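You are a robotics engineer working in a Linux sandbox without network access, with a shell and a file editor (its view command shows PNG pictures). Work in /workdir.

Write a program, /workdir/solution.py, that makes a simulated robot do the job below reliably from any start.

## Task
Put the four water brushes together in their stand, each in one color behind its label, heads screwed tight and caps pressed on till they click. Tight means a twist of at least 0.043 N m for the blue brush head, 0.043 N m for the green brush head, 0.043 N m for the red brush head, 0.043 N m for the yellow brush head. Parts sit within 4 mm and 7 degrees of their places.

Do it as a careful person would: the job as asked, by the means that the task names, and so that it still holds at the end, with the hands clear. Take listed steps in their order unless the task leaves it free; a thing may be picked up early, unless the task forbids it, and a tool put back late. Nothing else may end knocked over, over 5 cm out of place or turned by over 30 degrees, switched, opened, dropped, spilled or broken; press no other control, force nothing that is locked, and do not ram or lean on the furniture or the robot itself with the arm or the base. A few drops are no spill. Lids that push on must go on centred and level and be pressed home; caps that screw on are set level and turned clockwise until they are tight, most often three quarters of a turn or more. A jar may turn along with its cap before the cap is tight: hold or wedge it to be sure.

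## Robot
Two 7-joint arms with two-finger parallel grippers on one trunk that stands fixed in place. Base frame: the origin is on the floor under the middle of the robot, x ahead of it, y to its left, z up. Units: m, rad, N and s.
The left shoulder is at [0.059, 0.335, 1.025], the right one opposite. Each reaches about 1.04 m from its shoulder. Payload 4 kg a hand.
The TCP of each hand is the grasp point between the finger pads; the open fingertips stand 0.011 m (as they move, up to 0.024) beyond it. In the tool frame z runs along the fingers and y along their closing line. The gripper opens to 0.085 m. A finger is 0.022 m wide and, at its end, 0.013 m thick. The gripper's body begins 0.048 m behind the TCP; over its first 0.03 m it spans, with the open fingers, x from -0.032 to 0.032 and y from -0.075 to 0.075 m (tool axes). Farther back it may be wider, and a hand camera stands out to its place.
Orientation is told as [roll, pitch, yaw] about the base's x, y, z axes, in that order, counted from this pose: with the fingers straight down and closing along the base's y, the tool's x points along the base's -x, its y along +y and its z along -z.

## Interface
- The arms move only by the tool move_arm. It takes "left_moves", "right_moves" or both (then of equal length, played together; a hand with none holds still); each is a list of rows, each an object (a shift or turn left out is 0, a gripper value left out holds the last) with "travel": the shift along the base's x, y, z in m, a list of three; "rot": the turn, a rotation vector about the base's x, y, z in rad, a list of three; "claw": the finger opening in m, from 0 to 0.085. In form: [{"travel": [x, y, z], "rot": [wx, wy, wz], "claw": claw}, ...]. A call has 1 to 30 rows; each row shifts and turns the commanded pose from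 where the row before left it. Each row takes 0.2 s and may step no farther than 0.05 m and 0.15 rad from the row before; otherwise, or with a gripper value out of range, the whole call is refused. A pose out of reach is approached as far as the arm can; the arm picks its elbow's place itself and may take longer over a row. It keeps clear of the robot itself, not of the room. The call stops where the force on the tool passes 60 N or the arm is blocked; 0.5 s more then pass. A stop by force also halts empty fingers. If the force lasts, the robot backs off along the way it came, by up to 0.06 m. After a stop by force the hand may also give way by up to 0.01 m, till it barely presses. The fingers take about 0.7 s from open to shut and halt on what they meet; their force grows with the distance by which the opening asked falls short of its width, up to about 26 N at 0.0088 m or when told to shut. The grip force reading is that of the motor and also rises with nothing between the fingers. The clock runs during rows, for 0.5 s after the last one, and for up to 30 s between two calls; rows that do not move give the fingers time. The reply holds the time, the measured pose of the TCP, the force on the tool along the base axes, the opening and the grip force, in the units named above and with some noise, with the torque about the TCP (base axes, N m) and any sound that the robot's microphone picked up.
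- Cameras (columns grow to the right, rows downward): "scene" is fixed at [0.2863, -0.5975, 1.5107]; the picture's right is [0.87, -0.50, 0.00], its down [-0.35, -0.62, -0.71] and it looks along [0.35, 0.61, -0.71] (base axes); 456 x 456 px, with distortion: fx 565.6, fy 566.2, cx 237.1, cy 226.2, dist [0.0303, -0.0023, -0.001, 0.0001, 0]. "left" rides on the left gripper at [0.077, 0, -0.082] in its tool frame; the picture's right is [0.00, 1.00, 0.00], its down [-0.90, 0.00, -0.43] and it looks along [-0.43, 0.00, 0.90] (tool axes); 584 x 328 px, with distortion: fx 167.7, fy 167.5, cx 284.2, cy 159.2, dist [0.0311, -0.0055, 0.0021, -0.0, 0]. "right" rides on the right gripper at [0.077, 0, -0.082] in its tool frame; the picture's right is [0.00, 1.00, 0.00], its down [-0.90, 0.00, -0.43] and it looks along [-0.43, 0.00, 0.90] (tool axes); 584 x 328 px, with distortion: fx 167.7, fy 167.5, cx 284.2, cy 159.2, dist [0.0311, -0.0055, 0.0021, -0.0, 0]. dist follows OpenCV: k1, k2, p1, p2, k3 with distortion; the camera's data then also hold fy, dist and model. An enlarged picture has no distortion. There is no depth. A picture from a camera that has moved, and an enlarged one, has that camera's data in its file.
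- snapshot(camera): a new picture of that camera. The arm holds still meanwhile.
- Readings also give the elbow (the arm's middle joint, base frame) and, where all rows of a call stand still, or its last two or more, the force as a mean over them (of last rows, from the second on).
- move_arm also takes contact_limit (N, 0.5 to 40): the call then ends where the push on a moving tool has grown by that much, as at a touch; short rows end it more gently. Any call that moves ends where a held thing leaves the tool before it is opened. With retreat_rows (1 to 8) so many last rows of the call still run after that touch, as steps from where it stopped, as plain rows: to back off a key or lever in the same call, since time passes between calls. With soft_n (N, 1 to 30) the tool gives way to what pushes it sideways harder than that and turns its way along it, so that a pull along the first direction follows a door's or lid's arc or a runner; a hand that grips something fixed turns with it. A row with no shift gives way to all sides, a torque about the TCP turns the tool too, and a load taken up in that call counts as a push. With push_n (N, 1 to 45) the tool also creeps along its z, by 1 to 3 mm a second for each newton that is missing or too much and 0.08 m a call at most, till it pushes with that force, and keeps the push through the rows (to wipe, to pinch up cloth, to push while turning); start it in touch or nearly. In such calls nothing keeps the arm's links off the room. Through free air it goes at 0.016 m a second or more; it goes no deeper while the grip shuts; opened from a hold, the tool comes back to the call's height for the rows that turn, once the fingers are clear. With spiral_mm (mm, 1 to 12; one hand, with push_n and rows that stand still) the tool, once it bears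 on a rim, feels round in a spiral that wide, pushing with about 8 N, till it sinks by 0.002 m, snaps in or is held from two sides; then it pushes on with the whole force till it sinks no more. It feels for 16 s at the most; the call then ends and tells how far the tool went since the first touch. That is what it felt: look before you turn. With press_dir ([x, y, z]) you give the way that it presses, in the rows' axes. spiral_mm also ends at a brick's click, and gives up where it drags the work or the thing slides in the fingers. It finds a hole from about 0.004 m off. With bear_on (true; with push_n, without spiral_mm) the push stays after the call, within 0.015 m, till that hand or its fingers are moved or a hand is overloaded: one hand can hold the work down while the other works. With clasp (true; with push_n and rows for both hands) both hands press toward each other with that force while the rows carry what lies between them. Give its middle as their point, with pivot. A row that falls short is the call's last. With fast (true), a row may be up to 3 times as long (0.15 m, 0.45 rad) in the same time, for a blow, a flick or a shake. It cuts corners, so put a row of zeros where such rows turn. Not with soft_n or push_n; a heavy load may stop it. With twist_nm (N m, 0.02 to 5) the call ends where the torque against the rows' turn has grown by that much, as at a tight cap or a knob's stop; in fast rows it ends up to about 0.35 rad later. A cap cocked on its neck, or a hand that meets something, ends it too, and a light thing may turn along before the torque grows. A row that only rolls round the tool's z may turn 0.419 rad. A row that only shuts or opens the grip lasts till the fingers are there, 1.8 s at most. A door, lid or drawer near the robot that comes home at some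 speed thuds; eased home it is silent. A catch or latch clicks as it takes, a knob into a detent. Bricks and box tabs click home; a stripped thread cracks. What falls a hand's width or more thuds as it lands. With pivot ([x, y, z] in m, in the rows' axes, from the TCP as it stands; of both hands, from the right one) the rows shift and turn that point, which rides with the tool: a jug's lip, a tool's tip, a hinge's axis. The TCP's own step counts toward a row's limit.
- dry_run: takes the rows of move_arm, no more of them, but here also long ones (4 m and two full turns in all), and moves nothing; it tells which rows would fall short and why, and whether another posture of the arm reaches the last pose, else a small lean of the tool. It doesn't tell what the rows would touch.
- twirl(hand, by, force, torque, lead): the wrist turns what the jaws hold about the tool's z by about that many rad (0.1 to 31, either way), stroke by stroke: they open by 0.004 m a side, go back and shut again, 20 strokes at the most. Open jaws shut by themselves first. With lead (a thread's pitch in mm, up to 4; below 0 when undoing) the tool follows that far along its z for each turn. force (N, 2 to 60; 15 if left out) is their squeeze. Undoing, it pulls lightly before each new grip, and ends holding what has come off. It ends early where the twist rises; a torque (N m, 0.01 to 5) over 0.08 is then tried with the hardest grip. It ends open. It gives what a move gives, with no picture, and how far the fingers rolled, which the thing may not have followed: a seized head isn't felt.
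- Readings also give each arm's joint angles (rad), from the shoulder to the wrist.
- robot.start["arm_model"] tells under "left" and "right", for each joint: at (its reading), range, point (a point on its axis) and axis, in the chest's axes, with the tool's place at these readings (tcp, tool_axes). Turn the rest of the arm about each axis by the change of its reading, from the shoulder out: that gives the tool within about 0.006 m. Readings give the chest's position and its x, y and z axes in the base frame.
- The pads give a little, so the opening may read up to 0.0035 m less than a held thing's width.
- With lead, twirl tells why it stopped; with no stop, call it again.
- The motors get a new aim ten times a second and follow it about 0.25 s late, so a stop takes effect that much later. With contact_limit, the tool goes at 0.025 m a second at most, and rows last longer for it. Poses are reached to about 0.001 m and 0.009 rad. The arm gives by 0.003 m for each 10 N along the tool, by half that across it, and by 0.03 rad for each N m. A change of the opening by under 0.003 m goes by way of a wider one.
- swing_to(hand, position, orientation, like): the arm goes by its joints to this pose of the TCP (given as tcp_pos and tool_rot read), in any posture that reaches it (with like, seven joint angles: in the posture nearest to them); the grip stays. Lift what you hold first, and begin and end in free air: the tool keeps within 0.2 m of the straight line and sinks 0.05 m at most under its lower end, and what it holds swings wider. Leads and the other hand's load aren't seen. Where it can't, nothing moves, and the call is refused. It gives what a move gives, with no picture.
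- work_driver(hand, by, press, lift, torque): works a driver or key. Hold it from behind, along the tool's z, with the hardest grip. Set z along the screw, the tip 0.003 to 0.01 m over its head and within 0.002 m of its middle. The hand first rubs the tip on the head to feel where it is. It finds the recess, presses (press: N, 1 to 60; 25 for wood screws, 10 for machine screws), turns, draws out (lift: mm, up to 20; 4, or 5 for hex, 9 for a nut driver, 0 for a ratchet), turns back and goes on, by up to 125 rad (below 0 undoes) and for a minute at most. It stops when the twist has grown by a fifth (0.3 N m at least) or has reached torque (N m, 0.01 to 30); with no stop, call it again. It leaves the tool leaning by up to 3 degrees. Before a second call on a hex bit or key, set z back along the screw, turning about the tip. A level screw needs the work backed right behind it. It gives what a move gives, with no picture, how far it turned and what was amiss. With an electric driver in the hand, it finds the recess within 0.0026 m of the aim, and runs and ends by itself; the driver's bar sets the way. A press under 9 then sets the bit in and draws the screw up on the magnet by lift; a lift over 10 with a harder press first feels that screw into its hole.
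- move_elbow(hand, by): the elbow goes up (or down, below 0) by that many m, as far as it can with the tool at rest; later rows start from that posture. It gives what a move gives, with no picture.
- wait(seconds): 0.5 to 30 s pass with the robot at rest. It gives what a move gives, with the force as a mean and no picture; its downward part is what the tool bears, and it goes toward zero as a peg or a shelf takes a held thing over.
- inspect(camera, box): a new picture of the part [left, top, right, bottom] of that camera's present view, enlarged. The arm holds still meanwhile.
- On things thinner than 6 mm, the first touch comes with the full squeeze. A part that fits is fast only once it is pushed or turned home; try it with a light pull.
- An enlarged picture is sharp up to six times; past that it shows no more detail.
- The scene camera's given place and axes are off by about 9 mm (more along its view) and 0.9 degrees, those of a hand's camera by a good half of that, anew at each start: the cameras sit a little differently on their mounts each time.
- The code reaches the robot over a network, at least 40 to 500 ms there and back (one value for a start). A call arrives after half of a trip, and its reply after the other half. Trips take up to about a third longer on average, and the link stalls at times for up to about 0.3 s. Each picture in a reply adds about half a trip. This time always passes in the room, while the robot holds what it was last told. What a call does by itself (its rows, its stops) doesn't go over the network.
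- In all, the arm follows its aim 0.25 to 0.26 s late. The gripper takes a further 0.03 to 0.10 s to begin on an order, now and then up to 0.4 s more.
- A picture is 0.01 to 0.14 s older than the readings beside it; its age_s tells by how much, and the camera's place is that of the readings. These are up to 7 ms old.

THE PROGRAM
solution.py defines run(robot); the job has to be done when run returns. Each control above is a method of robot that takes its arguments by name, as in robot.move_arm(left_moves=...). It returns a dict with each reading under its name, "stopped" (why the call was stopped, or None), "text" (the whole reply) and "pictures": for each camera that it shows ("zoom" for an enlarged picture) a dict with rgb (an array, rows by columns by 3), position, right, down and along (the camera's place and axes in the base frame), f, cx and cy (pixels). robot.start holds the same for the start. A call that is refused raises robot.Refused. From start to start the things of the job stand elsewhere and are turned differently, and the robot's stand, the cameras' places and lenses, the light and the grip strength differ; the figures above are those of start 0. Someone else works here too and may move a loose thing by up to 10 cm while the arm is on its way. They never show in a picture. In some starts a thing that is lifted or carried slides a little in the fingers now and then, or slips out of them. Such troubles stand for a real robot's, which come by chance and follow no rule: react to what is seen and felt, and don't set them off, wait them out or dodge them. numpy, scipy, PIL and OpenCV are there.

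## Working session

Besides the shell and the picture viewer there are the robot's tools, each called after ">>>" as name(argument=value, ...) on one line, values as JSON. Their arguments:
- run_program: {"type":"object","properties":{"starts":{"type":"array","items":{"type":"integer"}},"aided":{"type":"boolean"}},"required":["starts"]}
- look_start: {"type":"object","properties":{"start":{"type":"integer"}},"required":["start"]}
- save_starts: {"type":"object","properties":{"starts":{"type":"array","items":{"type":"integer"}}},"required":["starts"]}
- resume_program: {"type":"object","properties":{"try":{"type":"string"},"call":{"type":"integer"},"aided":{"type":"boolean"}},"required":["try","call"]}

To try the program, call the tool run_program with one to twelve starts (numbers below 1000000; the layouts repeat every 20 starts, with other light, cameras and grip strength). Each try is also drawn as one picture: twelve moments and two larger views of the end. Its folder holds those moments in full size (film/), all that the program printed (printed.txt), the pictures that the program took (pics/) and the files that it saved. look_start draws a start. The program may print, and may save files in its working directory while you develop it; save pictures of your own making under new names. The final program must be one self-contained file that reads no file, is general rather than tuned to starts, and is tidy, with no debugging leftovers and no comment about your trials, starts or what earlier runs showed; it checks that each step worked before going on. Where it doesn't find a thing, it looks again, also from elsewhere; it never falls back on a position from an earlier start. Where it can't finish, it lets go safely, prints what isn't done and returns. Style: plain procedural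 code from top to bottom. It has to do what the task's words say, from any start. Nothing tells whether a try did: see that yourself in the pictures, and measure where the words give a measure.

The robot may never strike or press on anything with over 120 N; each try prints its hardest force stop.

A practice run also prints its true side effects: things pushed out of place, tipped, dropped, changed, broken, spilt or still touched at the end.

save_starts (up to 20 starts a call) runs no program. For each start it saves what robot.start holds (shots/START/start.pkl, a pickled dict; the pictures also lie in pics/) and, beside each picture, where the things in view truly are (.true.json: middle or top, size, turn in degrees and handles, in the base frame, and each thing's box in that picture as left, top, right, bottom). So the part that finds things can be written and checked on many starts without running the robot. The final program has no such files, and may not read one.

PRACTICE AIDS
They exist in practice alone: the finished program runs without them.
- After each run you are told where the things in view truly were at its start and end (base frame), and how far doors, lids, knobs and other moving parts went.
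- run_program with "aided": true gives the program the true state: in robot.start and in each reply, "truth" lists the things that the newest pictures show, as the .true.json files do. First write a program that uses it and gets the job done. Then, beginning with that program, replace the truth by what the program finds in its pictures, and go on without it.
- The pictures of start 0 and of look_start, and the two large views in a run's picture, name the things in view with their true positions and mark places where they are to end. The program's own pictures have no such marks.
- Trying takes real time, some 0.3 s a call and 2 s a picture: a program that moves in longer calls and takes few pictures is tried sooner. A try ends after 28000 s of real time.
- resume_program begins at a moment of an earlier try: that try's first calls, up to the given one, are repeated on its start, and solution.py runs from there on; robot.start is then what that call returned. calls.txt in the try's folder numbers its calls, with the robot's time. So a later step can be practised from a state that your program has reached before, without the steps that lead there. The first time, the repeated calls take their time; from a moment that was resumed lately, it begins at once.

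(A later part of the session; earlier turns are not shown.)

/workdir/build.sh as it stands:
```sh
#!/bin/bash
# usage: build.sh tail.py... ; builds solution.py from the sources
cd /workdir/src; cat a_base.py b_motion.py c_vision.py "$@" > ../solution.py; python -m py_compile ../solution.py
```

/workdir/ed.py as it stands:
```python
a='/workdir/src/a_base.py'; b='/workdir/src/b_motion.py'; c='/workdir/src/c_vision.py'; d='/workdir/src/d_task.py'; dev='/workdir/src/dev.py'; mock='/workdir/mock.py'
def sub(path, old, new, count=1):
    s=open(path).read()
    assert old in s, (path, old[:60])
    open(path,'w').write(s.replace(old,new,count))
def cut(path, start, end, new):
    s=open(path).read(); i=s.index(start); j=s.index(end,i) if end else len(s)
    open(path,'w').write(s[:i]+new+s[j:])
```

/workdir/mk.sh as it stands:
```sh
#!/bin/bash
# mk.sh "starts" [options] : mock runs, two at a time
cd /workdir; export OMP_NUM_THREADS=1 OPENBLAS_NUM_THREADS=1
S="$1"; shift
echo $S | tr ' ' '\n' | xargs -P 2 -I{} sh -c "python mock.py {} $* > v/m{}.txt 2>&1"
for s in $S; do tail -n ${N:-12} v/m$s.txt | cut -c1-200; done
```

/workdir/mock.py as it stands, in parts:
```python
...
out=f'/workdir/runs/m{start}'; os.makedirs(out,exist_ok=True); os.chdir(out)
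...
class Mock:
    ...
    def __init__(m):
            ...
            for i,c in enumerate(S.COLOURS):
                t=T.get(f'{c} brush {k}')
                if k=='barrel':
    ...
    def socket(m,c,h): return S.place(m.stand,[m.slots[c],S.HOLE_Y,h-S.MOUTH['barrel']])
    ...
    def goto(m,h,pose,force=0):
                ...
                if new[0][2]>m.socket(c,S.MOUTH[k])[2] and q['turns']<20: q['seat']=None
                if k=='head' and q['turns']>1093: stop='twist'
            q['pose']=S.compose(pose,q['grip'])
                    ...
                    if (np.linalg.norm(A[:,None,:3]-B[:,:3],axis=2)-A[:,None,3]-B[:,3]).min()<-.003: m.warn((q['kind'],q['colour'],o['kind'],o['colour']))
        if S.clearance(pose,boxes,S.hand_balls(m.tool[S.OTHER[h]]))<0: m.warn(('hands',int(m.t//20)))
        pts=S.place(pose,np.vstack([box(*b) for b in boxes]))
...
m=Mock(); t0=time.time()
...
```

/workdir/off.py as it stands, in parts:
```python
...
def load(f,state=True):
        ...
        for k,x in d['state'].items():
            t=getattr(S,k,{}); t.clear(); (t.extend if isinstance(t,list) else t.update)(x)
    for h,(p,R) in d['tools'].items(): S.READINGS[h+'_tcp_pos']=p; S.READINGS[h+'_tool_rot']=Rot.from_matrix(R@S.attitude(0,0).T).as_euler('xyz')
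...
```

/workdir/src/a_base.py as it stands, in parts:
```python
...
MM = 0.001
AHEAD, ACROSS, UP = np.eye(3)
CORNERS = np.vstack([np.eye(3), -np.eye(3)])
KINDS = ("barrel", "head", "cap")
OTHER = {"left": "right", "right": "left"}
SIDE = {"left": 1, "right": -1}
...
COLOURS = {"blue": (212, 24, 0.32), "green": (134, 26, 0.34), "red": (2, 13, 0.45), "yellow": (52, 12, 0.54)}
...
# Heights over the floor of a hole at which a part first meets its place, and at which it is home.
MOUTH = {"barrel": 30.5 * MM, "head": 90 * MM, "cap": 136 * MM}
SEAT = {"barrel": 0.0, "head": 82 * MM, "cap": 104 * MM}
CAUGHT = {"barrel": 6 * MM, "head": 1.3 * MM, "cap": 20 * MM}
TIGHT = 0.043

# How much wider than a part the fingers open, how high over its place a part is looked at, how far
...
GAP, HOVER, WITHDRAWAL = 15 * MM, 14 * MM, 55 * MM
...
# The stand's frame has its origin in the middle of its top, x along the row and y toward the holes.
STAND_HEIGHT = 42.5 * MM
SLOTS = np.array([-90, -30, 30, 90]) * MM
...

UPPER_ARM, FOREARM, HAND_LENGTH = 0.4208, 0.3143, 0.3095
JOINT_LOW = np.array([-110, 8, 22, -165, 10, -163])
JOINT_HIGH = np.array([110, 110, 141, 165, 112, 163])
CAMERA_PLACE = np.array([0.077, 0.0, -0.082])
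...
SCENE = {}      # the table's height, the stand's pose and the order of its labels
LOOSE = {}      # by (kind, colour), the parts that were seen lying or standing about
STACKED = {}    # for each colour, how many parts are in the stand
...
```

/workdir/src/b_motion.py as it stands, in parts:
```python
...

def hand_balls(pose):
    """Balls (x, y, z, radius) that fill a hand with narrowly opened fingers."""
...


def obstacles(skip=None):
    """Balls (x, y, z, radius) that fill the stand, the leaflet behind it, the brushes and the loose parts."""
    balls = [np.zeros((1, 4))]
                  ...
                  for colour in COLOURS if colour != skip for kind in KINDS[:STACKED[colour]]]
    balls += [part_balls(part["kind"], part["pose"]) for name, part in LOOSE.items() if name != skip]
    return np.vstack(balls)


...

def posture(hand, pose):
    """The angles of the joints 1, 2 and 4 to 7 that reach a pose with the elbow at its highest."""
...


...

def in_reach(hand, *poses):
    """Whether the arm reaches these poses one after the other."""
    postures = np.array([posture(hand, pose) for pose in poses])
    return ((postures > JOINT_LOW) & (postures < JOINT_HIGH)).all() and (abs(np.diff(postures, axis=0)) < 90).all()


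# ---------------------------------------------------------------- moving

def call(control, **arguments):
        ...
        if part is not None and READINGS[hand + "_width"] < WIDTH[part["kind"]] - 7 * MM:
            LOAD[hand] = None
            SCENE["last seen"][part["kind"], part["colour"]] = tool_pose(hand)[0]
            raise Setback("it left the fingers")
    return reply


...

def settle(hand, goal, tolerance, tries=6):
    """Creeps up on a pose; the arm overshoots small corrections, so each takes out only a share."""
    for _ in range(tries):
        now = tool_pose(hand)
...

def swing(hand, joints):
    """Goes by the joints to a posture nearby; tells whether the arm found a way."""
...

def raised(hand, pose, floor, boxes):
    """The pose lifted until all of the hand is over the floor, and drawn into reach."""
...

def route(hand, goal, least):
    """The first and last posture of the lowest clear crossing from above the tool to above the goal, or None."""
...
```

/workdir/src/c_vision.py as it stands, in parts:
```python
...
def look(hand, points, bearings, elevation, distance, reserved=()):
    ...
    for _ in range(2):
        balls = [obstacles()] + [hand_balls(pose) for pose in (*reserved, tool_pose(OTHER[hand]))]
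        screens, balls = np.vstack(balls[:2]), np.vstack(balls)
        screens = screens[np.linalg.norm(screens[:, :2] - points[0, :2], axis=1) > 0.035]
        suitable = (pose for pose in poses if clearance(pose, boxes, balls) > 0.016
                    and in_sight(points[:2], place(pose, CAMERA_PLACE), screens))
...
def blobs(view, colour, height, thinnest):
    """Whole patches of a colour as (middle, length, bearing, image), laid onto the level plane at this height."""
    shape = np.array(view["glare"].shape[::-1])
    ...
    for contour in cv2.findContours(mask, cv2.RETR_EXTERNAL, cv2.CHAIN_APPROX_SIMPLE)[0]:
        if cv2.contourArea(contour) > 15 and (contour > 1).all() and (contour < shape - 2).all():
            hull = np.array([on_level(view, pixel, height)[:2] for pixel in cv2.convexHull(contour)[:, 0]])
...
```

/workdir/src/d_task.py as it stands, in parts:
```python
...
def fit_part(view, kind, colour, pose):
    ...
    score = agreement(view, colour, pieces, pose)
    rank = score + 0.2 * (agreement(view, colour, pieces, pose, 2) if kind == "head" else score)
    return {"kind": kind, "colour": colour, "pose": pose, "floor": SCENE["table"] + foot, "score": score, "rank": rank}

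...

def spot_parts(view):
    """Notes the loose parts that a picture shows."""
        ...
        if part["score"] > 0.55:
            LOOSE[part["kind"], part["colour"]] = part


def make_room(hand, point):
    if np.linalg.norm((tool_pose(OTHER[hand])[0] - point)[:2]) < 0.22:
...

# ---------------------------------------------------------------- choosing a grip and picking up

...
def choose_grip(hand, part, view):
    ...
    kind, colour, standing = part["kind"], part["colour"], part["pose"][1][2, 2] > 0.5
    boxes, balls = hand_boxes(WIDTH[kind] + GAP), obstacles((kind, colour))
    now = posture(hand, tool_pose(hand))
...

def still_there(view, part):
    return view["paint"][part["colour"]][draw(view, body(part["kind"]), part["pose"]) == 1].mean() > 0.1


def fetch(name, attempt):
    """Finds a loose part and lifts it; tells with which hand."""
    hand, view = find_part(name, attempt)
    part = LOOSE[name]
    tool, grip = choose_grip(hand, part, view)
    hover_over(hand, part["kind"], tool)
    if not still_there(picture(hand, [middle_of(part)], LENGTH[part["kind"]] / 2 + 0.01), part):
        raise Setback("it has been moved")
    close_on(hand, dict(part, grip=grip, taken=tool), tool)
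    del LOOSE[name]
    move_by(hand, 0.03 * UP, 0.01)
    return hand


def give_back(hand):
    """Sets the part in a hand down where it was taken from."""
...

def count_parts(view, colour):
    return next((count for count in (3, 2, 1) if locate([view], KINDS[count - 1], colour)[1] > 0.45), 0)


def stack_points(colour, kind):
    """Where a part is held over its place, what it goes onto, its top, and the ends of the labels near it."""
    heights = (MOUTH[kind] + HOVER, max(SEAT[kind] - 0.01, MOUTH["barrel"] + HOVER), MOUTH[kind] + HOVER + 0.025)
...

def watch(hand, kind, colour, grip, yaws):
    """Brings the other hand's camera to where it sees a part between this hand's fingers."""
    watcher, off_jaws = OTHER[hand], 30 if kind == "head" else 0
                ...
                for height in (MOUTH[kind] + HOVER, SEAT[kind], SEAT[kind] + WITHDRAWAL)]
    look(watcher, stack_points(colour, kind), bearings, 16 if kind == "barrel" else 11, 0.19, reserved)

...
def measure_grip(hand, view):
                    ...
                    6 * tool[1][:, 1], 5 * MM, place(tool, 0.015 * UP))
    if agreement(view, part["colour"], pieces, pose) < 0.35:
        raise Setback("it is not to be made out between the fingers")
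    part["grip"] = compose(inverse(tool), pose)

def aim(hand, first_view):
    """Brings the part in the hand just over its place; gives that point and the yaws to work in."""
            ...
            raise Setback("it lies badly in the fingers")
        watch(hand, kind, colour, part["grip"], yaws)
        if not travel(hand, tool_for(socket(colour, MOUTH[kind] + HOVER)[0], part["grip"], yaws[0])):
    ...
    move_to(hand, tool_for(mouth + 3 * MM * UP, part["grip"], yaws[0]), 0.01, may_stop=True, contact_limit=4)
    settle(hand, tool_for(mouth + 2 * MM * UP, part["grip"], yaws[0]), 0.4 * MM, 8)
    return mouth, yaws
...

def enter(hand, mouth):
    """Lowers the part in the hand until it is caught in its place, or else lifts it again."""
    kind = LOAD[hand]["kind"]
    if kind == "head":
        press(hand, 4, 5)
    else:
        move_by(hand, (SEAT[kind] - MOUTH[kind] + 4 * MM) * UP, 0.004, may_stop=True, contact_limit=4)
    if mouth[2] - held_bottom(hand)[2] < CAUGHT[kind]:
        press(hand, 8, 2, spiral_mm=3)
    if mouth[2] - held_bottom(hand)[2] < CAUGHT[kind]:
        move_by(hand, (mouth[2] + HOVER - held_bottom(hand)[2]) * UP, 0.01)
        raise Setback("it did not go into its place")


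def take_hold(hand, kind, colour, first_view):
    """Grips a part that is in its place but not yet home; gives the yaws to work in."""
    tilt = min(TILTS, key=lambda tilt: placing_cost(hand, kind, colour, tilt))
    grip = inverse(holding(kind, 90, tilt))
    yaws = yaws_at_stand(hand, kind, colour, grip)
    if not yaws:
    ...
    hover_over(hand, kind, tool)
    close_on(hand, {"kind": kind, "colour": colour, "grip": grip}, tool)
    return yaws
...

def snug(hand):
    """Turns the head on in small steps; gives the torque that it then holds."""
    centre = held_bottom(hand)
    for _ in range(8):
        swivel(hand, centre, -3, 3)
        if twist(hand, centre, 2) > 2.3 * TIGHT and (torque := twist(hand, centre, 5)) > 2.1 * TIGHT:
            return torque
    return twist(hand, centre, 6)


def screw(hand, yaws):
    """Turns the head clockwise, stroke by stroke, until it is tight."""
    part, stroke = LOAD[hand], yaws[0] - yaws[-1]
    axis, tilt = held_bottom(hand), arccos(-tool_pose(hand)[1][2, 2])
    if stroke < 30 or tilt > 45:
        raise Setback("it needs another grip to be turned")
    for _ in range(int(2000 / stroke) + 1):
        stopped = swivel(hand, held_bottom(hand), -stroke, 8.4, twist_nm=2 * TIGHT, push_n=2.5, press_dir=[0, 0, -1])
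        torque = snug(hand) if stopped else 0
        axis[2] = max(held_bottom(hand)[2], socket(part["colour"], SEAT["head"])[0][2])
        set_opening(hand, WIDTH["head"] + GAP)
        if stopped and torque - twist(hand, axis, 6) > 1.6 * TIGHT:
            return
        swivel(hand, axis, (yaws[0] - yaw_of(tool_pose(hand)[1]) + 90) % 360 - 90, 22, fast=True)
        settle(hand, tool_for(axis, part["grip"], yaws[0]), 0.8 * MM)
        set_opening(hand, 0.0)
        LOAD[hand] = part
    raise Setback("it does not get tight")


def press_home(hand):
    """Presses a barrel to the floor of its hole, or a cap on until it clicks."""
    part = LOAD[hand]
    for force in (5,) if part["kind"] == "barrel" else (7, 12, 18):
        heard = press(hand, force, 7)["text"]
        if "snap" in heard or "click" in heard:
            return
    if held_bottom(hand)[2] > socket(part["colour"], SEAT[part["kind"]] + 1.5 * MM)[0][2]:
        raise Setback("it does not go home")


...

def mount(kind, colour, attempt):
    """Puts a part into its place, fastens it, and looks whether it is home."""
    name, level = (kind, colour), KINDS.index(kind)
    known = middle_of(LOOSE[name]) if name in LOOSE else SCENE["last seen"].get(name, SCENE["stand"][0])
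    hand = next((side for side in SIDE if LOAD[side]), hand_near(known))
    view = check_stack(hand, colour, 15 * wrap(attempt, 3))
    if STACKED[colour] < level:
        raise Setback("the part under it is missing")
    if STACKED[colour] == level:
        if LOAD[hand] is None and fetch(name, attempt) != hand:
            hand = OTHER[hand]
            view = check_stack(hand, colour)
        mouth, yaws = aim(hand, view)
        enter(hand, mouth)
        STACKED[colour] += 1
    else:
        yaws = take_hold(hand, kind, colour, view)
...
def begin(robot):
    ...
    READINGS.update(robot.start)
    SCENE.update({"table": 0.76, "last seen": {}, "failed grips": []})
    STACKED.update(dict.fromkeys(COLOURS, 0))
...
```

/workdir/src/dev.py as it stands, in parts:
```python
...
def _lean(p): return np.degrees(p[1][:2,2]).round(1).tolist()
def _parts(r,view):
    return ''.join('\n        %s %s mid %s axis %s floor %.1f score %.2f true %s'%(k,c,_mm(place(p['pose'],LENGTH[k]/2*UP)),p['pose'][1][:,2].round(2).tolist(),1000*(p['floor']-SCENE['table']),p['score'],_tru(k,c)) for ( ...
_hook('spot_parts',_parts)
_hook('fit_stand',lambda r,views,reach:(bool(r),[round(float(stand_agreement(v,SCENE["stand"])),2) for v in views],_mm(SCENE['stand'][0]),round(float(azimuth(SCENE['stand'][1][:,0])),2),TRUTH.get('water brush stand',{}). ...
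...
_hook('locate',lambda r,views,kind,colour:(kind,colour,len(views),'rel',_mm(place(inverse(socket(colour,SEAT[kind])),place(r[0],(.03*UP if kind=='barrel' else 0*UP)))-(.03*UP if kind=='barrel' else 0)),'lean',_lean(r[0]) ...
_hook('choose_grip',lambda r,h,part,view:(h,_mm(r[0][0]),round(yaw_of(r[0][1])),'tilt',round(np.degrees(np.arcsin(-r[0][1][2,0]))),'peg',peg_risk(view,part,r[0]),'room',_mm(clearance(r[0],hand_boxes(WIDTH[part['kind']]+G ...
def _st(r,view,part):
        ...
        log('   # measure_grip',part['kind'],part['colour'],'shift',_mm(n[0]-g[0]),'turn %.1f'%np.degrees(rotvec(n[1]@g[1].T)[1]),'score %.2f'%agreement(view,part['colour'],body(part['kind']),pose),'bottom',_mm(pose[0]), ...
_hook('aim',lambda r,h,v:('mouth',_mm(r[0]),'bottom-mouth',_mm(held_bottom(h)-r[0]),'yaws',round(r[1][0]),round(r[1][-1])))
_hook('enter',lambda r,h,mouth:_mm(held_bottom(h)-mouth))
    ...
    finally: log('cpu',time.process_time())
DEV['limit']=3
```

```bash
cd /workdir && cp -r src src_015 && cat > e.py <<'E'
from ed import *
# ---- base
sub(a,'"barrel": 30.5 * MM','"barrel": 30.1 * MM')
sub(a,'STAND_HEIGHT = 42.5 * MM','STAND_HEIGHT = 42.1 * MM')
sub(a,'TIGHT = 0.043\n','''
# The torque of a tight head (N m), and the angle by which a barrel can turn either way in its hole.
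TIGHT, PLAY = 0.043, 5.5
''')
sub(a,'LOOSE = {}      # by (kind, colour), the parts that were seen lying or standing about','LOOSE = []      # the parts that were seen lying or standing about')
sub(a,'UPPER_ARM, FOREARM, HAND_LENGTH = 0.4208, 0.3143, 0.3095\n','UPPER_ARM, FOREARM, HAND_LENGTH = 0.4208, 0.3143, 0.3095\nFARTHEST_ASIDE = 0.64\n')
# ---- motion
cut(b,'def hand_balls','def obstacles','''def forearm_balls(hand, pose):
    swivel, lean = posture(hand, pose)[:2]
    elbow = ROBOT[hand + " shoulder"] + UPPER_ARM * direction(swivel, 90 - lean)
    return balls_at(np.linspace(elbow, place(pose, -HAND_LENGTH * UP), 8), 0.052)


def arm_balls(hand, pose):
    """Balls (x, y, z, radius) that fill a forearm and its hand with narrowly opened fingers."""
    side = [[0, 0.02, 0.006, 0.019], [0, 0.03, -0.036, 0.03], [0, 0.022, -0.08, 0.046], [0, 0.022, -0.125, 0.048]]
    balls = np.vstack([side, np.multiply(side, [1, -1, 1, 1]), [0.083, 0, -0.094, 0.035], [0.045, 0, -0.185, 0.055],
                       [[0, 0, z, 0.055] for z in np.arange(-0.16, -0.36, -0.04)]])
    return np.vstack([np.column_stack([place(pose, balls[:, :3]), balls[:, 3]]), forearm_balls(hand, pose)])


''')
sub(b,'for name, part in LOOSE.items() if name != skip]','for part in LOOSE if part is not skip]')
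sub(b,'''    """Balls (x, y, z, radius) that fill the stand, the leaflet behind it, the brushes and the loose parts."""''','''    """Balls that fill the stand, the leaflet, the brushes and the loose parts, but for one colour or part."""''')
sub(b,'''def posture(hand, pose):''','''def arm_clearance(hand, pose, boxes, balls):
    forearm = forearm_balls(hand, pose)[:, None]
    gaps = np.linalg.norm(forearm[..., :3] - balls[:, :3], axis=2) - forearm[..., 3] - balls[:, 3]
    return min(clearance(pose, boxes, balls), gaps.min())


def posture(hand, pose):''')
cut(b,'def in_reach','# ---------------------------------------------------------------- moving','''def in_reach(hand, *poses):
    """Whether the arm reaches these poses one after the other and keeps away from the sides of the room."""
    postures = np.array([posture(hand, pose) for pose in poses])
    return (((postures > JOINT_LOW) & (postures < JOINT_HIGH)).all() and (abs(np.diff(postures, axis=0)) < 90).all()
            and all(abs(place(pose, [0 * UP, -HAND_LENGTH * UP])[:, 1]).max() < FARTHEST_ASIDE for pose in poses))


''')
sub(b,'''            LOAD[hand] = None
            SCENE["last seen"][part["kind"], part["colour"]] = tool_pose(hand)[0]
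''','''            set_opening(hand, WIDTH[part["kind"]] + GAP)
            LOOSE.append(dict(part, pose=(np.append(tool_pose(hand)[0][:2], SCENE["table"]), turn(AHEAD, 90))))
''')
sub(b,'''def settle(hand, goal, tolerance, tries=6):
    """Creeps up on a pose; the arm overshoots small corrections, so each takes out only a share."""
    for _ in range(tries):''','''def settle(hand, goal, tolerance):
    """Creeps up on a pose; the arm overshoots small corrections, so each takes out only a share."""
    for _ in range(5):''')
cut(b,'def swing(','def raised','''def swing(hand, start, goal, splits=2):
    """Goes by the joints from one posture to the next, in halves if need be; tells whether there was a way."""
    position, rotation = pose_at(hand, goal)
    orientation = Rotation.from_matrix(rotation @ attitude(0, 0).T).as_euler("xyz")
    try:
        reply = call("swing_to", hand=hand, position=position.tolist(), orientation=orientation.tolist(),
                     like=np.radians(joint_angles(hand, goal)).tolist())
    except ROBOT["link"].Refused:
        middle = (start + goal) / 2
        return splits > 0 and swing(hand, start, middle, splits - 1) and swing(hand, middle, goal, splits - 1)
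    if reply["stopped"]:
        raise Setback(reply["stopped"])
    return True


''')
cut(b,'def route(',None,'''def postures_between(first, last, strides):
    return np.linspace(first, last, int(max(abs(last - first) / strides)) + 2)


def crossings(hand, start, goal, floor, boxes):
    """Ways between two poses as lists of postures; a part is carried in a straight line if the arm can do so."""
    strides = np.array([45, 45, 45, 70, 70, 140]) * (1 if LOAD[hand] is None else 0.6)
    stages = postures_between(posture(hand, start), posture(hand, goal), strides)
    if LOAD[hand] is not None:
        straight = [raised(hand, (point, pose_at(hand, joints)[1]), floor, boxes)
                    for point, joints in zip(np.linspace(start[0], goal[0], len(stages)), stages)]
        if in_reach(hand, *straight):
            yield [posture(hand, pose) for pose in straight]
    yield stages


def route(hand, goal, least):
    """The postures of the lowest clear crossing from above the tool to above the goal, or None."""
    start, boxes = tool_pose(hand), bulk(hand)
    balls = np.vstack([obstacles(), arm_balls(OTHER[hand], tool_pose(OTHER[hand]))])
    for floor in SCENE["table"] + np.arange(least, 0.3, 0.015):
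        up, down = raised(hand, start, floor, boxes), raised(hand, goal, floor, boxes)
        legs = [[arm_clearance(hand, pose, boxes, balls) for pose in line(end, over, 0.01)]
                for end, over in ((start, up), (goal, down))]
        if not in_reach(hand, goal, down) or any(min(leg) < min(leg[0], 0.01) - 0.004 for leg in legs):
            continue
        for stages in crossings(hand, up, down, floor, boxes):
            poses = (pose_at(hand, joints) for first, last in zip(stages, stages[1:])
                     for joints in postures_between(first, last, [1, 1, 1, 2, 2, 5]))
            if all(lowest(pose, boxes) > SCENE["table"] + 0.068 and arm_clearance(hand, pose, boxes, balls)
                   > min(0.014, 0.004 + np.linalg.norm(pose[0] - up[0]) / 5) for pose in poses):
                return stages
    return None


def travel(hand, goal):
    """Goes up, across and down to the goal; tells whether there was a clear way."""
    usual = joint_angles(hand, posture(hand, tool_pose(hand)))
    twisted = abs(np.degrees(READINGS[hand + "_joint angles"]) - usual)[4:].max() > 90
    stages = route(hand, goal, 0.25 if twisted else 0.075)
    if stages is None:
        return False
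    up, down = pose_at(hand, stages[0]), pose_at(hand, stages[-1])
    if np.linalg.norm(up[0] - tool_pose(hand)[0]) > 3 * MM:
        move_to(hand, up)
    if not all(swing(hand, first, last) for first, last in zip(stages, stages[1:])):
        return False
    if np.linalg.norm(down[0] - goal[0]) > 2 * MM:
        play(hand, rows_through(line(down, goal, 0.02)), contact_limit=6)
    return True


def withdraw(hand):
    """Takes a hand out to its side, with a part in it over the table; tells whether there was a way."""
    position = np.array([SCENE["stand"][0][0] if LOAD[hand] else 0.46, 0.38 * SIDE[hand], SCENE["table"] + 0.22])
    rotations = [tool_pose(hand)[1]] * bool(LOAD[hand]) + [attitude(yaw * SIDE[hand], 0) for yaw in (120, 40, 200)]
    return any(travel(hand, (position, rotation)) for rotation in rotations)


def park(hand):
    if not (withdraw(hand) or withdraw(OTHER[hand]) and withdraw(hand)):
        raise Setback(f"the {hand} hand finds no way out")
''')
# ---- vision
sub(c,'[hand_balls(pose) for pose in','[arm_balls(OTHER[hand], pose) for pose in')
sub(c,'if clearance(pose, boxes, balls) > 0.016','if arm_clearance(hand, pose, boxes, balls) > 0.016')
sub(c,'"""Whole patches of a colour','"""Patches of a colour')
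sub(c,'if cv2.contourArea(contour) > 15 and (contour > 1).all() and (contour < shape - 2).all():','if cv2.contourArea(contour) > 15:')
# ---- task
cut(d,'def spot_parts','# ---------------------------------------------------------------- choosing a grip','''def level_distance(a, b):
    return np.linalg.norm((a - b)[:2])


def spot_parts(view, centre, radius):
    """Replaces what is known of the loose parts around a point by what a picture shows there."""
    found, explained = [], np.zeros_like(view["glare"])
    for colour in COLOURS:
        taken = project(view, place(SCENE["stand"], [(SCENE["slots"][colour], y, MM) for y in (LABEL_Y, HOLE_Y)]))
        patches = blobs(view, colour, SCENE["table"] + 0.022, 3.5 * MM) if STACKED[colour] < 3 else []
        for middle, length, bearing, image in sorted(patches, key=lambda patch: -patch[3].sum()):
            if (level_distance(middle, centre) < radius + 0.012 and 0.012 < length < 0.13
                    and not mask_at(image, taken).any() and explained[image].mean() < 0.3):
                part = explain_patch(view, colour, middle, bearing, image)
                if part["score"] > 0.3:
                    found.append(part)
                    explained |= draw(view, body(part["kind"]), part["pose"]) % 3 > 0
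    LOOSE[:] = found + [part for part in LOOSE if level_distance(middle_of(part), centre) > radius
                        and all(level_distance(middle_of(part), middle_of(new)) > 0.018 for new in found)]
    return found


def likeliest(name, parts):
    """Those of the parts that have the wanted colour, first the ones that look most like the wanted kind."""
    kind, colour = name
    return sorted((part for part in parts if part["colour"] == colour),
                  key=lambda part: -part["score"] - 0.3 * (part["kind"] == kind) - (part["kind"] == kind == "barrel"))


def make_room(hand, point):
    if level_distance(tool_pose(OTHER[hand])[0], point) < 0.22:
        park(OTHER[hand])


def survey(hand, point, bearing=180):
    """Looks over the table around a point and gives the parts that show there."""
    point = np.array([*point[:2], SCENE["table"] + BOARD])
    make_room(hand, point)
    rim = np.array([direction(angle) for angle in range(0, 360, 45)])
    look(hand, [point, *point + 0.1 * rim], around(bearing), 50, 0.29)
    return spot_parts(picture(hand, [*point + 0.17 * rim, *point + 0.14 * rim + 0.05 * UP], 0.0), point, 0.18)


def examine(name, point, attempt):
    """Looks closely around a point; gives the hand, its view and the wanted part if that is there."""
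    hand = hand_near(point) if attempt % 4 < 3 else OTHER[hand_near(point)]
    make_room(hand, point)
    look(hand, [point, *point + 0.035 * CORNERS], around(180 + 50 * wrap(attempt, 3)), 50, 0.18)
    for guess in likeliest(name, spot_parts(picture(hand, [point], 0.095), point, 0.08)):
        view = picture(hand, [middle_of(guess)], LENGTH[name[0]] / 2 + 0.025)
        for part in likeliest(name, spot_parts(view, middle_of(guess), 0.02)):
            if part["kind"] == name[0] and part["score"] > 0.55:
                return hand, view, part
    return None


def find_part(name, attempt):
    """Looks for a loose part where it was last seen, then around there, then all over the table."""
    known = [middle_of(part) for part in likeliest(name, LOOSE)[:1]]
    if known and (found := examine(name, known[0], attempt)):
        return found
    elsewhere = SCENE["stand"][0] + [(0, -0.3, 0), (0, 0.3, 0), (-0.04, 0, 0), (0.08, -0.42, 0), (0.08, 0.42, 0)]
    for point in [*known, *elsewhere]:
        for guess in likeliest(name, survey(hand_near(point), point, 180 + 40 * wrap(attempt, 3)))[:3]:
            if found := examine(name, middle_of(guess), attempt):
                return found
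    raise Setback("it is not to be seen")


''')
sub(d,'obstacles((kind, colour))','obstacles(part)')
cut(d,'def still_there','def give_back','''def still_there(view, part):
    expected = (draw(view, body(part["kind"]), part["pose"]) == 1) & ~view["glare"]
    return view["paint"][part["colour"]][expected].sum() >= 0.35 * expected.sum()


def fetch(name, attempt):
    """Finds a loose part and lifts it; tells with which hand."""
    hand, view, part = find_part(name, attempt)
    tool, grip = choose_grip(hand, part, view)
    hover_over(hand, part["kind"], tool)
    if not still_there(picture(hand, [middle_of(part)], LENGTH[part["kind"]] / 2 + 0.01), part):
        raise Setback("it has been moved")
    close_on(hand, dict(part, grip=grip), tool)
    LOOSE[:] = [other for other in LOOSE if other is not part]
    move_by(hand, 0.03 * UP, 0.01)
    return hand


''')
sub(d,'    LOOSE[part["kind"], part["colour"]] = part\n\n\n# ---------------------------------------------------------------- watching','    LOOSE.append(part)\n\n\n# ---------------------------------------------------------------- watching')
cut(d,'def count_parts','def stack_points','''def count_parts(view, colour):
    most = min([KINDS.index(part["kind"]) for part in LOAD.values() if part and part["colour"] == colour] + [3])
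    return next((count for count in range(most, 0, -1) if locate([view], KINDS[count - 1], colour)[1] > 0.45), 0)


''')
sub(d,'def watch(hand, kind, colour, grip, yaws):','def watch(hand, kind, colour, grip, yaws, attempt):')
sub(d,'''    look(watcher, stack_points(colour, kind), bearings, 16 if kind == "barrel" else 11, 0.19, reserved)''','''    elevation = 16 if kind == "barrel" else 11
    look(watcher, stack_points(colour, kind), np.roll(bearings, -2 * attempt), elevation, 0.19, reserved)''')
sub(d,'pose) < 0.35:\n        raise Setback("it is not to be made out','pose) < 0.28:\n        raise Setback("it is not to be made out')
sub(d,'def aim(hand, first_view):','def aim(hand, first_view, attempt):')
sub(d,'watch(hand, kind, colour, part["grip"], yaws)','watch(hand, kind, colour, part["grip"], yaws, attempt)')
sub(d,'yaws[0]), 0.4 * MM, 8)','yaws[0]), 0.55 * MM)')
cut(d,'def enter','def take_hold','''def enter(hand, mouth):
    """Lowers the part in the hand until it is caught in its place, or else lifts it again."""
    kind = LOAD[hand]["kind"]

    def caught():
        return mouth[2] - held_bottom(hand)[2] > CAUGHT[kind]

    if kind != "head":
        move_by(hand, (SEAT[kind] - MOUTH[kind] + 4 * MM) * UP, 0.004, may_stop=True, contact_limit=4)
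    if not caught():
        press(hand, 4, 10)
    if not caught():
        press(hand, 8, 2, spiral_mm=3)
    if not caught():
        move_by(hand, (mouth[2] + HOVER - held_bottom(hand)[2]) * UP, 0.01)
        raise Setback("it did not go into its place")


''')
sub(d,'def take_hold(hand, kind, colour, first_view):','def take_hold(hand, kind, colour, first_view, attempt):')
sub(d,'    watch(hand, kind, colour, grip, yaws)\n','    watch(hand, kind, colour, grip, yaws, attempt)\n')
sub(d,'''    close_on(hand, {"kind": kind, "colour": colour, "grip": grip}, tool)''','''    close_on(hand, {"kind": kind, "colour": colour, "grip": grip, "score": 1}, tool)''')
cut(d,'def snug','def mount','''def snug(hand):
    """Turns the head on in small steps, then the whole brush square again; gives the torque that was reached."""
    centre = held_bottom(hand)
    for _ in range(12):
        if (torque := twist(hand, centre, 2)) > 2.3 * TIGHT and (torque := twist(hand, centre, 5)) > 2.1 * TIGHT:
            break
        swivel(hand, centre, -2, 3)
    else:
        torque = twist(hand, centre, 6)
    swivel(hand, centre, PLAY + 1, 3)
    return torque


def screw(hand, yaws):
    """Turns the head clockwise, stroke by stroke, until it is tight; one that jams high up is turned back."""
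    part, stroke = LOAD[hand], yaws[0] - yaws[-1]
    axis, tilt = held_bottom(hand), arccos(-tool_pose(hand)[1][2, 2])
    seat = socket(part["colour"], SEAT["head"])[0][2]
    if stroke < 30 or tilt > 45:
        raise Setback("it needs another grip to be turned")
    for _ in range(int(2000 / stroke) + 1):
        stopped = swivel(hand, held_bottom(hand), -stroke, 8.4, twist_nm=2 * TIGHT, push_n=2.5, press_dir=[0, 0, -1])
        axis[2] = max(held_bottom(hand)[2], seat)
        if not stopped:
            set_opening(hand, WIDTH["head"] + GAP)
        elif axis[2] < seat + 2.5 * MM:
            torque = snug(hand)
            set_opening(hand, WIDTH["head"] + GAP)
            if torque - twist(hand, axis, 6) > 1.6 * TIGHT:
                return
        swivel(hand, axis, (yaws[0] - yaw_of(tool_pose(hand)[1]) + 90) % 360 - 90, 22, fast=True)
        settle(hand, tool_for(axis, part["grip"], yaws[0]), 0.8 * MM)
        set_opening(hand, 0.0)
        LOAD[hand] = part
    raise Setback("it does not get tight")


def press_home(hand):
    """Presses a barrel to the floor of its hole, or a cap on until it clicks."""
    kind, colour = LOAD[hand]["kind"], LOAD[hand]["colour"]
    forces, tolerance = ((5,), 3 * MM) if kind == "barrel" else ((7, 12, 18), MM)
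    for force in forces:
        heard = press(hand, force, 7)["text"]
        if "snap" in heard or "click" in heard:
            return
    if held_bottom(hand)[2] > socket(colour, SEAT[kind] + tolerance)[0][2]:
        raise Setback("it does not go home")


def check_home(hand, kind, colour):
    """Looks whether a part that was let go stays in its place."""
    view = watch_picture(hand, kind, colour)
    fit_stand([view], 3 * MM)
    pose, score = locate([view], kind, colour)
    if score < 0.45:
        pose, score = locate([check_stack(hand, colour)], kind, colour)
    if score < 0.45 or pose[0][2] > socket(colour, SEAT[kind] + 7 * MM)[0][2]:
        raise Setback("it does not look home")


''')
cut(d,'def mount','    try:\n        if kind == "head"','''def mount(kind, colour, attempt):
    """Puts a part into its place, fastens it, and looks whether it is home."""
    name, level = (kind, colour), KINDS.index(kind)
    points = [middle_of(part) for part in likeliest(name, LOOSE)] + [socket(colour)[0]]
    hand = next((side for side in SIDE if LOAD[side]), hand_near(points[0]))
    view = check_stack(OTHER[hand] if LOAD[hand] else hand, colour, 15 * wrap(attempt, 3))
    if STACKED[colour] < level:
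        raise Setback("the part under it is missing")
    if STACKED[colour] == level:
        hand = hand if LOAD[hand] else fetch(name, attempt)
        mouth, yaws = aim(hand, view, attempt)
        enter(hand, mouth)
        STACKED[colour] += 1
    else:
        yaws = take_hold(hand, kind, colour, view, attempt)
''')
sub(d,'"last seen": {}, ','')
# ---- dev
cut(dev,'def _parts','_hook(\'spot_parts\'','''def _parts(r,view,centre,radius):
    return 'r %.3f'%radius+''.join('\\n        %s %s mid %s axis %s floor %.1f score %.2f true %s'%(p['kind'],p['colour'],_mm(place(p['pose'],LENGTH[p['kind']]/2*UP)),p['pose'][1][:,2].round(2).tolist(),1000*(p['floor']-SCENE['table']),p['score'],_tru(p['kind'],p['colour'])) for p in r)
''')
sub(dev,"obstacles((part['kind'],part['colour']))","obstacles(part)")
sub(dev,"_hook('aim',lambda r,h,v:","_hook('aim',lambda r,h,v,n:")
sub(mock,"S.hand_balls(m.tool[S.OTHER[h]])","S.arm_balls(S.OTHER[h],m.tool[S.OTHER[h]])")
sub(mock,".8025",".8021",99)
sub('/workdir/off.py',"t=getattr(S,k,{}); t.clear(); (t.extend if isinstance(t,list) else t.update)(x)","t=getattr(S,k,{}); t.clear(); (t.extend(x.values() if isinstance(x,dict) else x) if isinstance(t,list) else t.update(x))")
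E
python e.py && ./build.sh d_task.py && cat > surv_test.py <<'E'
from off import *
import time
cv2.setNumThreads(1)
files=sorted(f for p in sys.argv[1:] for f in glob.glob(p))
for f in files:
    v=load(f); S.LOOSE.clear(); T=v['d']['truth']
    centre=S.on_level(v,np.array([292,164.]),.77); t0=time.time()
    found=S.spot_parts(v,centre,.18 if 'survey' in f else .03); out=[]; used=set()
    for c in S.COLOURS:
        for k in S.KINDS[S.STACKED[c]:]:
            t=T.get(f'{c} brush {k}')
            if not t or S.level_distance(np.array(t['centre']),centre)>(.17 if 'survey' in f else .025): continue
            q=S.project(v,np.array(t['centre']))
            if not(0<q[0]<584 and 0<q[1]<328): continue
            near=[(S.level_distance(S.place(p['pose'],S.LENGTH[p['kind']]/2*S.UP),np.array(t['centre'])),i) for i,p in enumerate(found) if p['colour']==c]
            if near and min(near)[0]<.04:
                e,i=min(near); used.add(i); p=found[i]; out.append('%s%s%s %.0f/%.2f'%(c[0],k[0],'' if p['kind']==k else '='+p['kind'],e*1e3,p['score']))
            else: out.append(f'{c[0]}{k[0]} MISSED')
    print(f[5:].replace('_start','.'),'%.0fs'%(time.time()-t0),'; '.join(out),'| false',['%s%s %.2f'%(p['colour'][0],p['kind'][0],p['score']) for i,p in enumerate(found) if i not in used])
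E
python surv_test.py 'runs/015_start*/v*survey*.png'
```

```text
015.0/v007_survey_left.png 5s bb 1/0.81; gb 2/0.82; rb 10/0.87; yb 6/0.86 | false ['rc 0.35']
015.0/v013_survey_right.png 5s bh 4/0.81; bc 0/0.79; gh 6/0.76; gc 34/0.64; rh 5/0.74; rc 0/0.70; yh 5/0.69; yc 30/0.66 | false ['rc 0.35']
015.0/v021_survey_left.png 2s bb 6/0.98; rb 1/0.84 | false ['rh 0.34']
015.0/v058_survey_right.png 2s gc 6/0.61; rc 1/0.76; yc 5/0.71 | false []
015.1/v007_survey_left.png 2s bb 6/0.82; gb 1/0.81; rb 8/0.88; yb 0/0.81 | false []
015.1/v013_survey_right.png 5s bh 1/0.54; bc 1/0.77; gh 1/0.73; gc 6/0.71; rh 3/0.77; rc 5/0.72; yh 2/0.58; yc MISSED | false ['yh 0.69']
015.1/v041_survey_right.png 4s  | false ['rc 0.36', 'rh 0.31', 'rh 0.41', 'rh 0.36']
015.1/v042_survey_right.png 6s bh 0/0.54; bc 6/0.76; gh 4/0.75; gc 7/0.66; rh 0/0.77; rc 6/0.72; yh 3/0.59; yc 1/0.70 | false []
015.1/v043_survey_left.png 1s  | false []
015.1/v044_survey_right.png 3s  | false ['rh 0.34', 'rh 0.31']
015.1/v045_survey_right.png 5s bc 1/0.71; gh 4/0.57 | false ['rc 0.77', 'rh 0.45', 'rc 0.48', 'rh 0.31', 'yh 0.55']
015.1/v046_survey_left.png 4s  | false ['rh 0.31', 'rh 0.35', 'rh 0.33']
015.1/v048_survey_right.png 3s  | false ['rc 0.43', 'rc 0.32']
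015.1/v049_survey_right.png 4s bh MISSED; bc 4/0.79; gh 1/0.59; gc 7/0.70; rh 7/0.66; rc 6/0.73; yh 3/0.52; yc 30/0.73 | false ['bh 0.57']
015.1/v050_survey_left.png 2s  | false ['rh 0.40']
015.1/v051_survey_right.png 1s  | false ['rc 0.40']
015.1/v053_survey_right.png 3s  | false ['rh 0.34', 'rc 0.30']
015.1/v054_survey_right.png 8s bh 3/0.79; bc 1/0.71; gh 7/0.80; gc 6/0.71; rh 1/0.65; rc 7/0.72; yh 5/0.79; yc 4/0.74 | false ['yh 0.72']
015.11/v007_survey_left.png 4s bb 7/0.85; gb 1/0.85; rb 10/0.84; yb 1/0.77 | false ['rh 0.31']
015.11/v013_survey_right.png 5s bh 4/0.91; bc 0/0.86; gh 5/0.82; gc 0/0.70; rh 5/0.65; rc 0/0.69; yh 0/0.54; yc 30/0.64 | false []
015.11/v018_survey_left.png 4s bb 5/0.71; gb 1/0.91; rb 8/0.87; yb 4/0.92 | false []
015.4/v007_survey_left.png 6s bb 7/0.84; gb 0/0.81; rb 9/0.88; yb 1/0.79 | false []
015.4/v013_survey_right.png 7s bh 5/0.80; bc 1/0.77; gh 6/0.79; gc 30/0.72; rh 5/0.80; rc 0/0.76; yh 5/0.79; yc 31/0.73 | false []
015.5/v007_survey_left.png 4s bb 1/0.85; gb 1/0.85; rb 9/0.86; yb 0/0.78 | false []
015.5/v013_survey_right.png 6s bh 3/0.91; bc 1/0.88; gh 4/0.89; gc 1/0.76; rh 4/0.81; rc 1/0.76; yh 1/0.58; yc 7/0.72 | false ['rc 0.34', 'rc 0.40']
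015.7/v007_survey_left.png 3s bb 0/0.83; gb 0/0.58; rb 1/0.83; yb 0/0.73 | false []
015.7/v013_survey_right.png 5s bh 5/0.80; gh 7/0.76; gc 1/0.79; rh 5/0.85; rc 1/0.78; yh 5/0.73; yc 1/0.80 | false []
015.7/v025_survey_right.png 4s  | false ['rc 0.34', 'rh 0.38', 'rh 0.33']
015.7/v026_survey_right.png 5s bh 5/0.88; bc 1/0.77; gh 4/0.74; gc 1/0.78; rh 7/0.72; rc 1/0.77; yh 3/0.68; yc 1/0.78 | false []
015.7/v027_survey_left.png 2s rb 6/0.78; yb 5/0.64 | false ['rh 0.30']
```

```bash
cd /workdir && sed -i "s/^DEV\['limit'\]=3/DEV['limit']=99/" src/dev.py && ./build.sh d_task.py dev.py && time N=25 ./mk.sh "7 11" slip=0.2 move=0.25 slide=0.3 seed=1
```

```text
  moved 140 barrel blue
[ 147.4] blue barrel: it has been moved
  moved 344 barrel yellow
  moved 437 head green
  moved 444 head blue
  moved 444 head red
[ 449.3] blue head: it has been moved
  slid 623
  slid 881
  slid 1027
  slid 1077
[1233.0] All four brushes are together.
MOCK 7 home 8 sim 1233 s cpu 143 s calls 671 pics 99
[1075.4] red cap: the right hand finds no grip on it
[1092.4] red cap: the left hand finds no grip on it
[1122.1] red cap: the right hand finds no grip on it
[1141.1] red cap: the right hand finds no grip on it
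[1149.5] red cap: the right hand finds no grip on it
[1165.5] red cap: the left hand finds no grip on it
  slid 1208
[1280.8] blue barrel: the left hand finds no grip on it
[1294.7] blue barrel: the left hand finds no grip on it
[1324.7] blue barrel: the left hand finds no grip on it
[1352.1] blue barrel: the right hand finds no grip on it
[1376.3] blue barrel: the left hand finds no grip on it
[1396.4] blue barrel: the left hand finds no grip on it
[1423.9] blue barrel: the left hand finds no grip on it
[1448.5] blue barrel: the right hand finds no grip on it
[1468.7] red cap: the right hand finds no grip on it
[1491.2] red cap: the right hand finds no grip on it
[1510.3] red cap: the right hand finds no grip on it
[1527.1] red cap: the left hand finds no grip on it
[1557.5] red cap: the right hand finds no grip on it
[1576.6] red cap: the right hand finds no grip on it
[1585.7] red cap: the right hand finds no grip on it
[1603.1] red cap: the left hand finds no grip on it
[1640.7] Not done: blue barrel, blue head, blue cap, red cap
MOCK 11 home 5 sim 1641 s cpu 265 s calls 913 pics 173
real	4m26.324s
user	6m45.338s
sys	0m0.745s
```

```bash
cd /workdir && cat v/m11.txt | head -30 | cut -c1-150; grep -n "dropped" -A14 runs/m11/log.txt | grep -v "move_arm\|swing_to \[\| wait \|inspect" | cut -c1-200 | head -50; grep "barrel blue mid\|cap red mid" runs/m11/log.txt | tail -4 | cut -c1-200;  grep fit_stand runs/m11/log.txt | tail -1
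```

```text
  dropped 134 barrel blue [0.761 0.065 0.766]
[ 136.2] blue barrel: it left the fingers
[ 158.5] blue barrel: the left hand finds no grip on it
[ 177.9] blue barrel: the left hand finds no grip on it
[ 196.2] blue barrel: the right hand finds no grip on it
[ 219.0] blue barrel: the left hand finds no grip on it
[ 233.6] blue barrel: the left hand finds no grip on it
[ 243.7] blue barrel: the left hand finds no grip on it
[ 279.9] blue barrel: the right hand finds no grip on it
  moved 311 barrel green
[ 314.2] green barrel: it has been moved
  dropped 1036 cap red [ 0.72  -0.136  0.767]
[1039.7] red cap: it left the fingers
[1050.2] red cap: the right hand finds no grip on it
[1075.4] red cap: the right hand finds no grip on it
[1092.4] red cap: the left hand finds no grip on it
[1122.1] red cap: the right hand finds no grip on it
[1141.1] red cap: the right hand finds no grip on it
[1149.5] red cap: the right hand finds no grip on it
[1165.5] red cap: the left hand finds no grip on it
  slid 1208
[1280.8] blue barrel: the left hand finds no grip on it
[1294.7] blue barrel: the left hand finds no grip on it
[1324.7] blue barrel: the left hand finds no grip on it
[1352.1] blue barrel: the right hand finds no grip on it
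[1376.3] blue barrel: the left hand finds no grip on it
[1396.4] blue barrel: the left hand finds no grip on it
[1423.9] blue barrel: the left hand finds no grip on it
[1448.5] blue barrel: the right hand finds no grip on it
[1468.7] red cap: the right hand finds no grip on it
123:[ 133.4]    !! MOCK dropped barrel blue [0.761 0.065 0.766]
126-[ 136.2] >> blue barrel: it left the fingers
127-[ 136.2] === MOUNT barrel blue 1
132-[ 139.5]    VIEW v019_check_stack_left skew [0.0, -0.0, 0.0]
133-[ 139.5]    # fit_stand (0.2s) (True, [0.98], [683.0, -2.0, 802.1], -102.99, [0.683, -0.002, 0.8021], np.float64(-103.0))
134-[ 139.5]    # locate (0.2s) ('cap', 'blue', 1, 'rel', [0.0, 0.0, 0.0], 'lean', [0.0, 0.0], 'score 0.00')
135-[ 139.5]    # locate (0.1s) ('head', 'blue', 1, 'rel', [0.0, 0.0, 0.0], 'lean', [0.0, 0.0], 'score 0.00')
136-[ 139.5]    # locate (0.2s) ('barrel', 'blue', 1, 'rel', [0.0, 0.0, 0.0], 'lean', [0.0, 0.0], 'score 0.00')
--
1042:[1035.8]    !! MOCK dropped cap red [ 0.72  -0.136  0.767]
1044-[1039.7] 578 swing_to RAISED Setback('it left the fingers') None [  23.   56.    0.   30.   -6.   88. -136.]
1045-[1039.7] >> red cap: it left the fingers
1046-[1039.7] === MOUNT cap red 1
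1051-[1045.8]    VIEW v090_check_stack_right skew [0.0, 0.0, 0.0]
1052-[1045.8]    # fit_stand (0.3s) (True, [0.98], [683.0, -2.0, 802.1], -102.96, [0.683, -0.002, 0.8021], np.float64(-103.0))
1053-[1045.8]    # locate (0.3s) ('cap', 'red', 1, 'rel', [1.2, 0.6, -1.9], 'lean', [0.1, -0.6], 'score 0.01')
1054-[1045.8]    # locate (0.2s) ('head', 'red', 1, 'rel', [1.5, -1.1, 1.4], 'lean', [-0.8, -0.6], 'score 0.78')
        cap red mid [719.8, -136.2, 766.8] axis [-0.86, -0.51, 0.0] floor 0.0 score 0.99 true ([0.7198, -0.1361, 0.7668], 0, 90, 0)
        cap red mid [719.7, -136.2, 766.8] axis [-0.86, -0.51, 0.0] floor 0.0 score 1.00 true ([0.7198, -0.1361, 0.7668], 0, 90, 0)
        cap red mid [719.8, -136.2, 766.8] axis [-0.86, -0.51, 0.0] floor 0.0 score 0.99 true ([0.7198, -0.1361, 0.7668], 0, 90, 0)
        cap red mid [719.8, -136.2, 766.8] axis [-0.86, -0.51, 0.0] floor 0.0 score 0.99 true ([0.7198, -0.1361, 0.7668], 0, 90, 0)
[1629.3]    # fit_stand (0.2s) (True, [0.99], [682.9, -2.0, 802.1], -102.98, [0.683, -0.002, 0.8021], np.float64(-103.0))
```

```bash
cd /workdir && python - <<'E'
from ed import *
sub(mock,"if k=='head' and q['turns']>1093: stop='twist'","if k=='head' and q['turns']>1093: q['home']=True; stop='twist' if S.rotvec(pose[1]@m.tool[h][1].T)[2]<0 else None")
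E
sed -i "s/^DEV\['limit'\]=99/DEV['limit']=5/" src/dev.py && ./build.sh d_task.py dev.py
```

```text
(no output)
```

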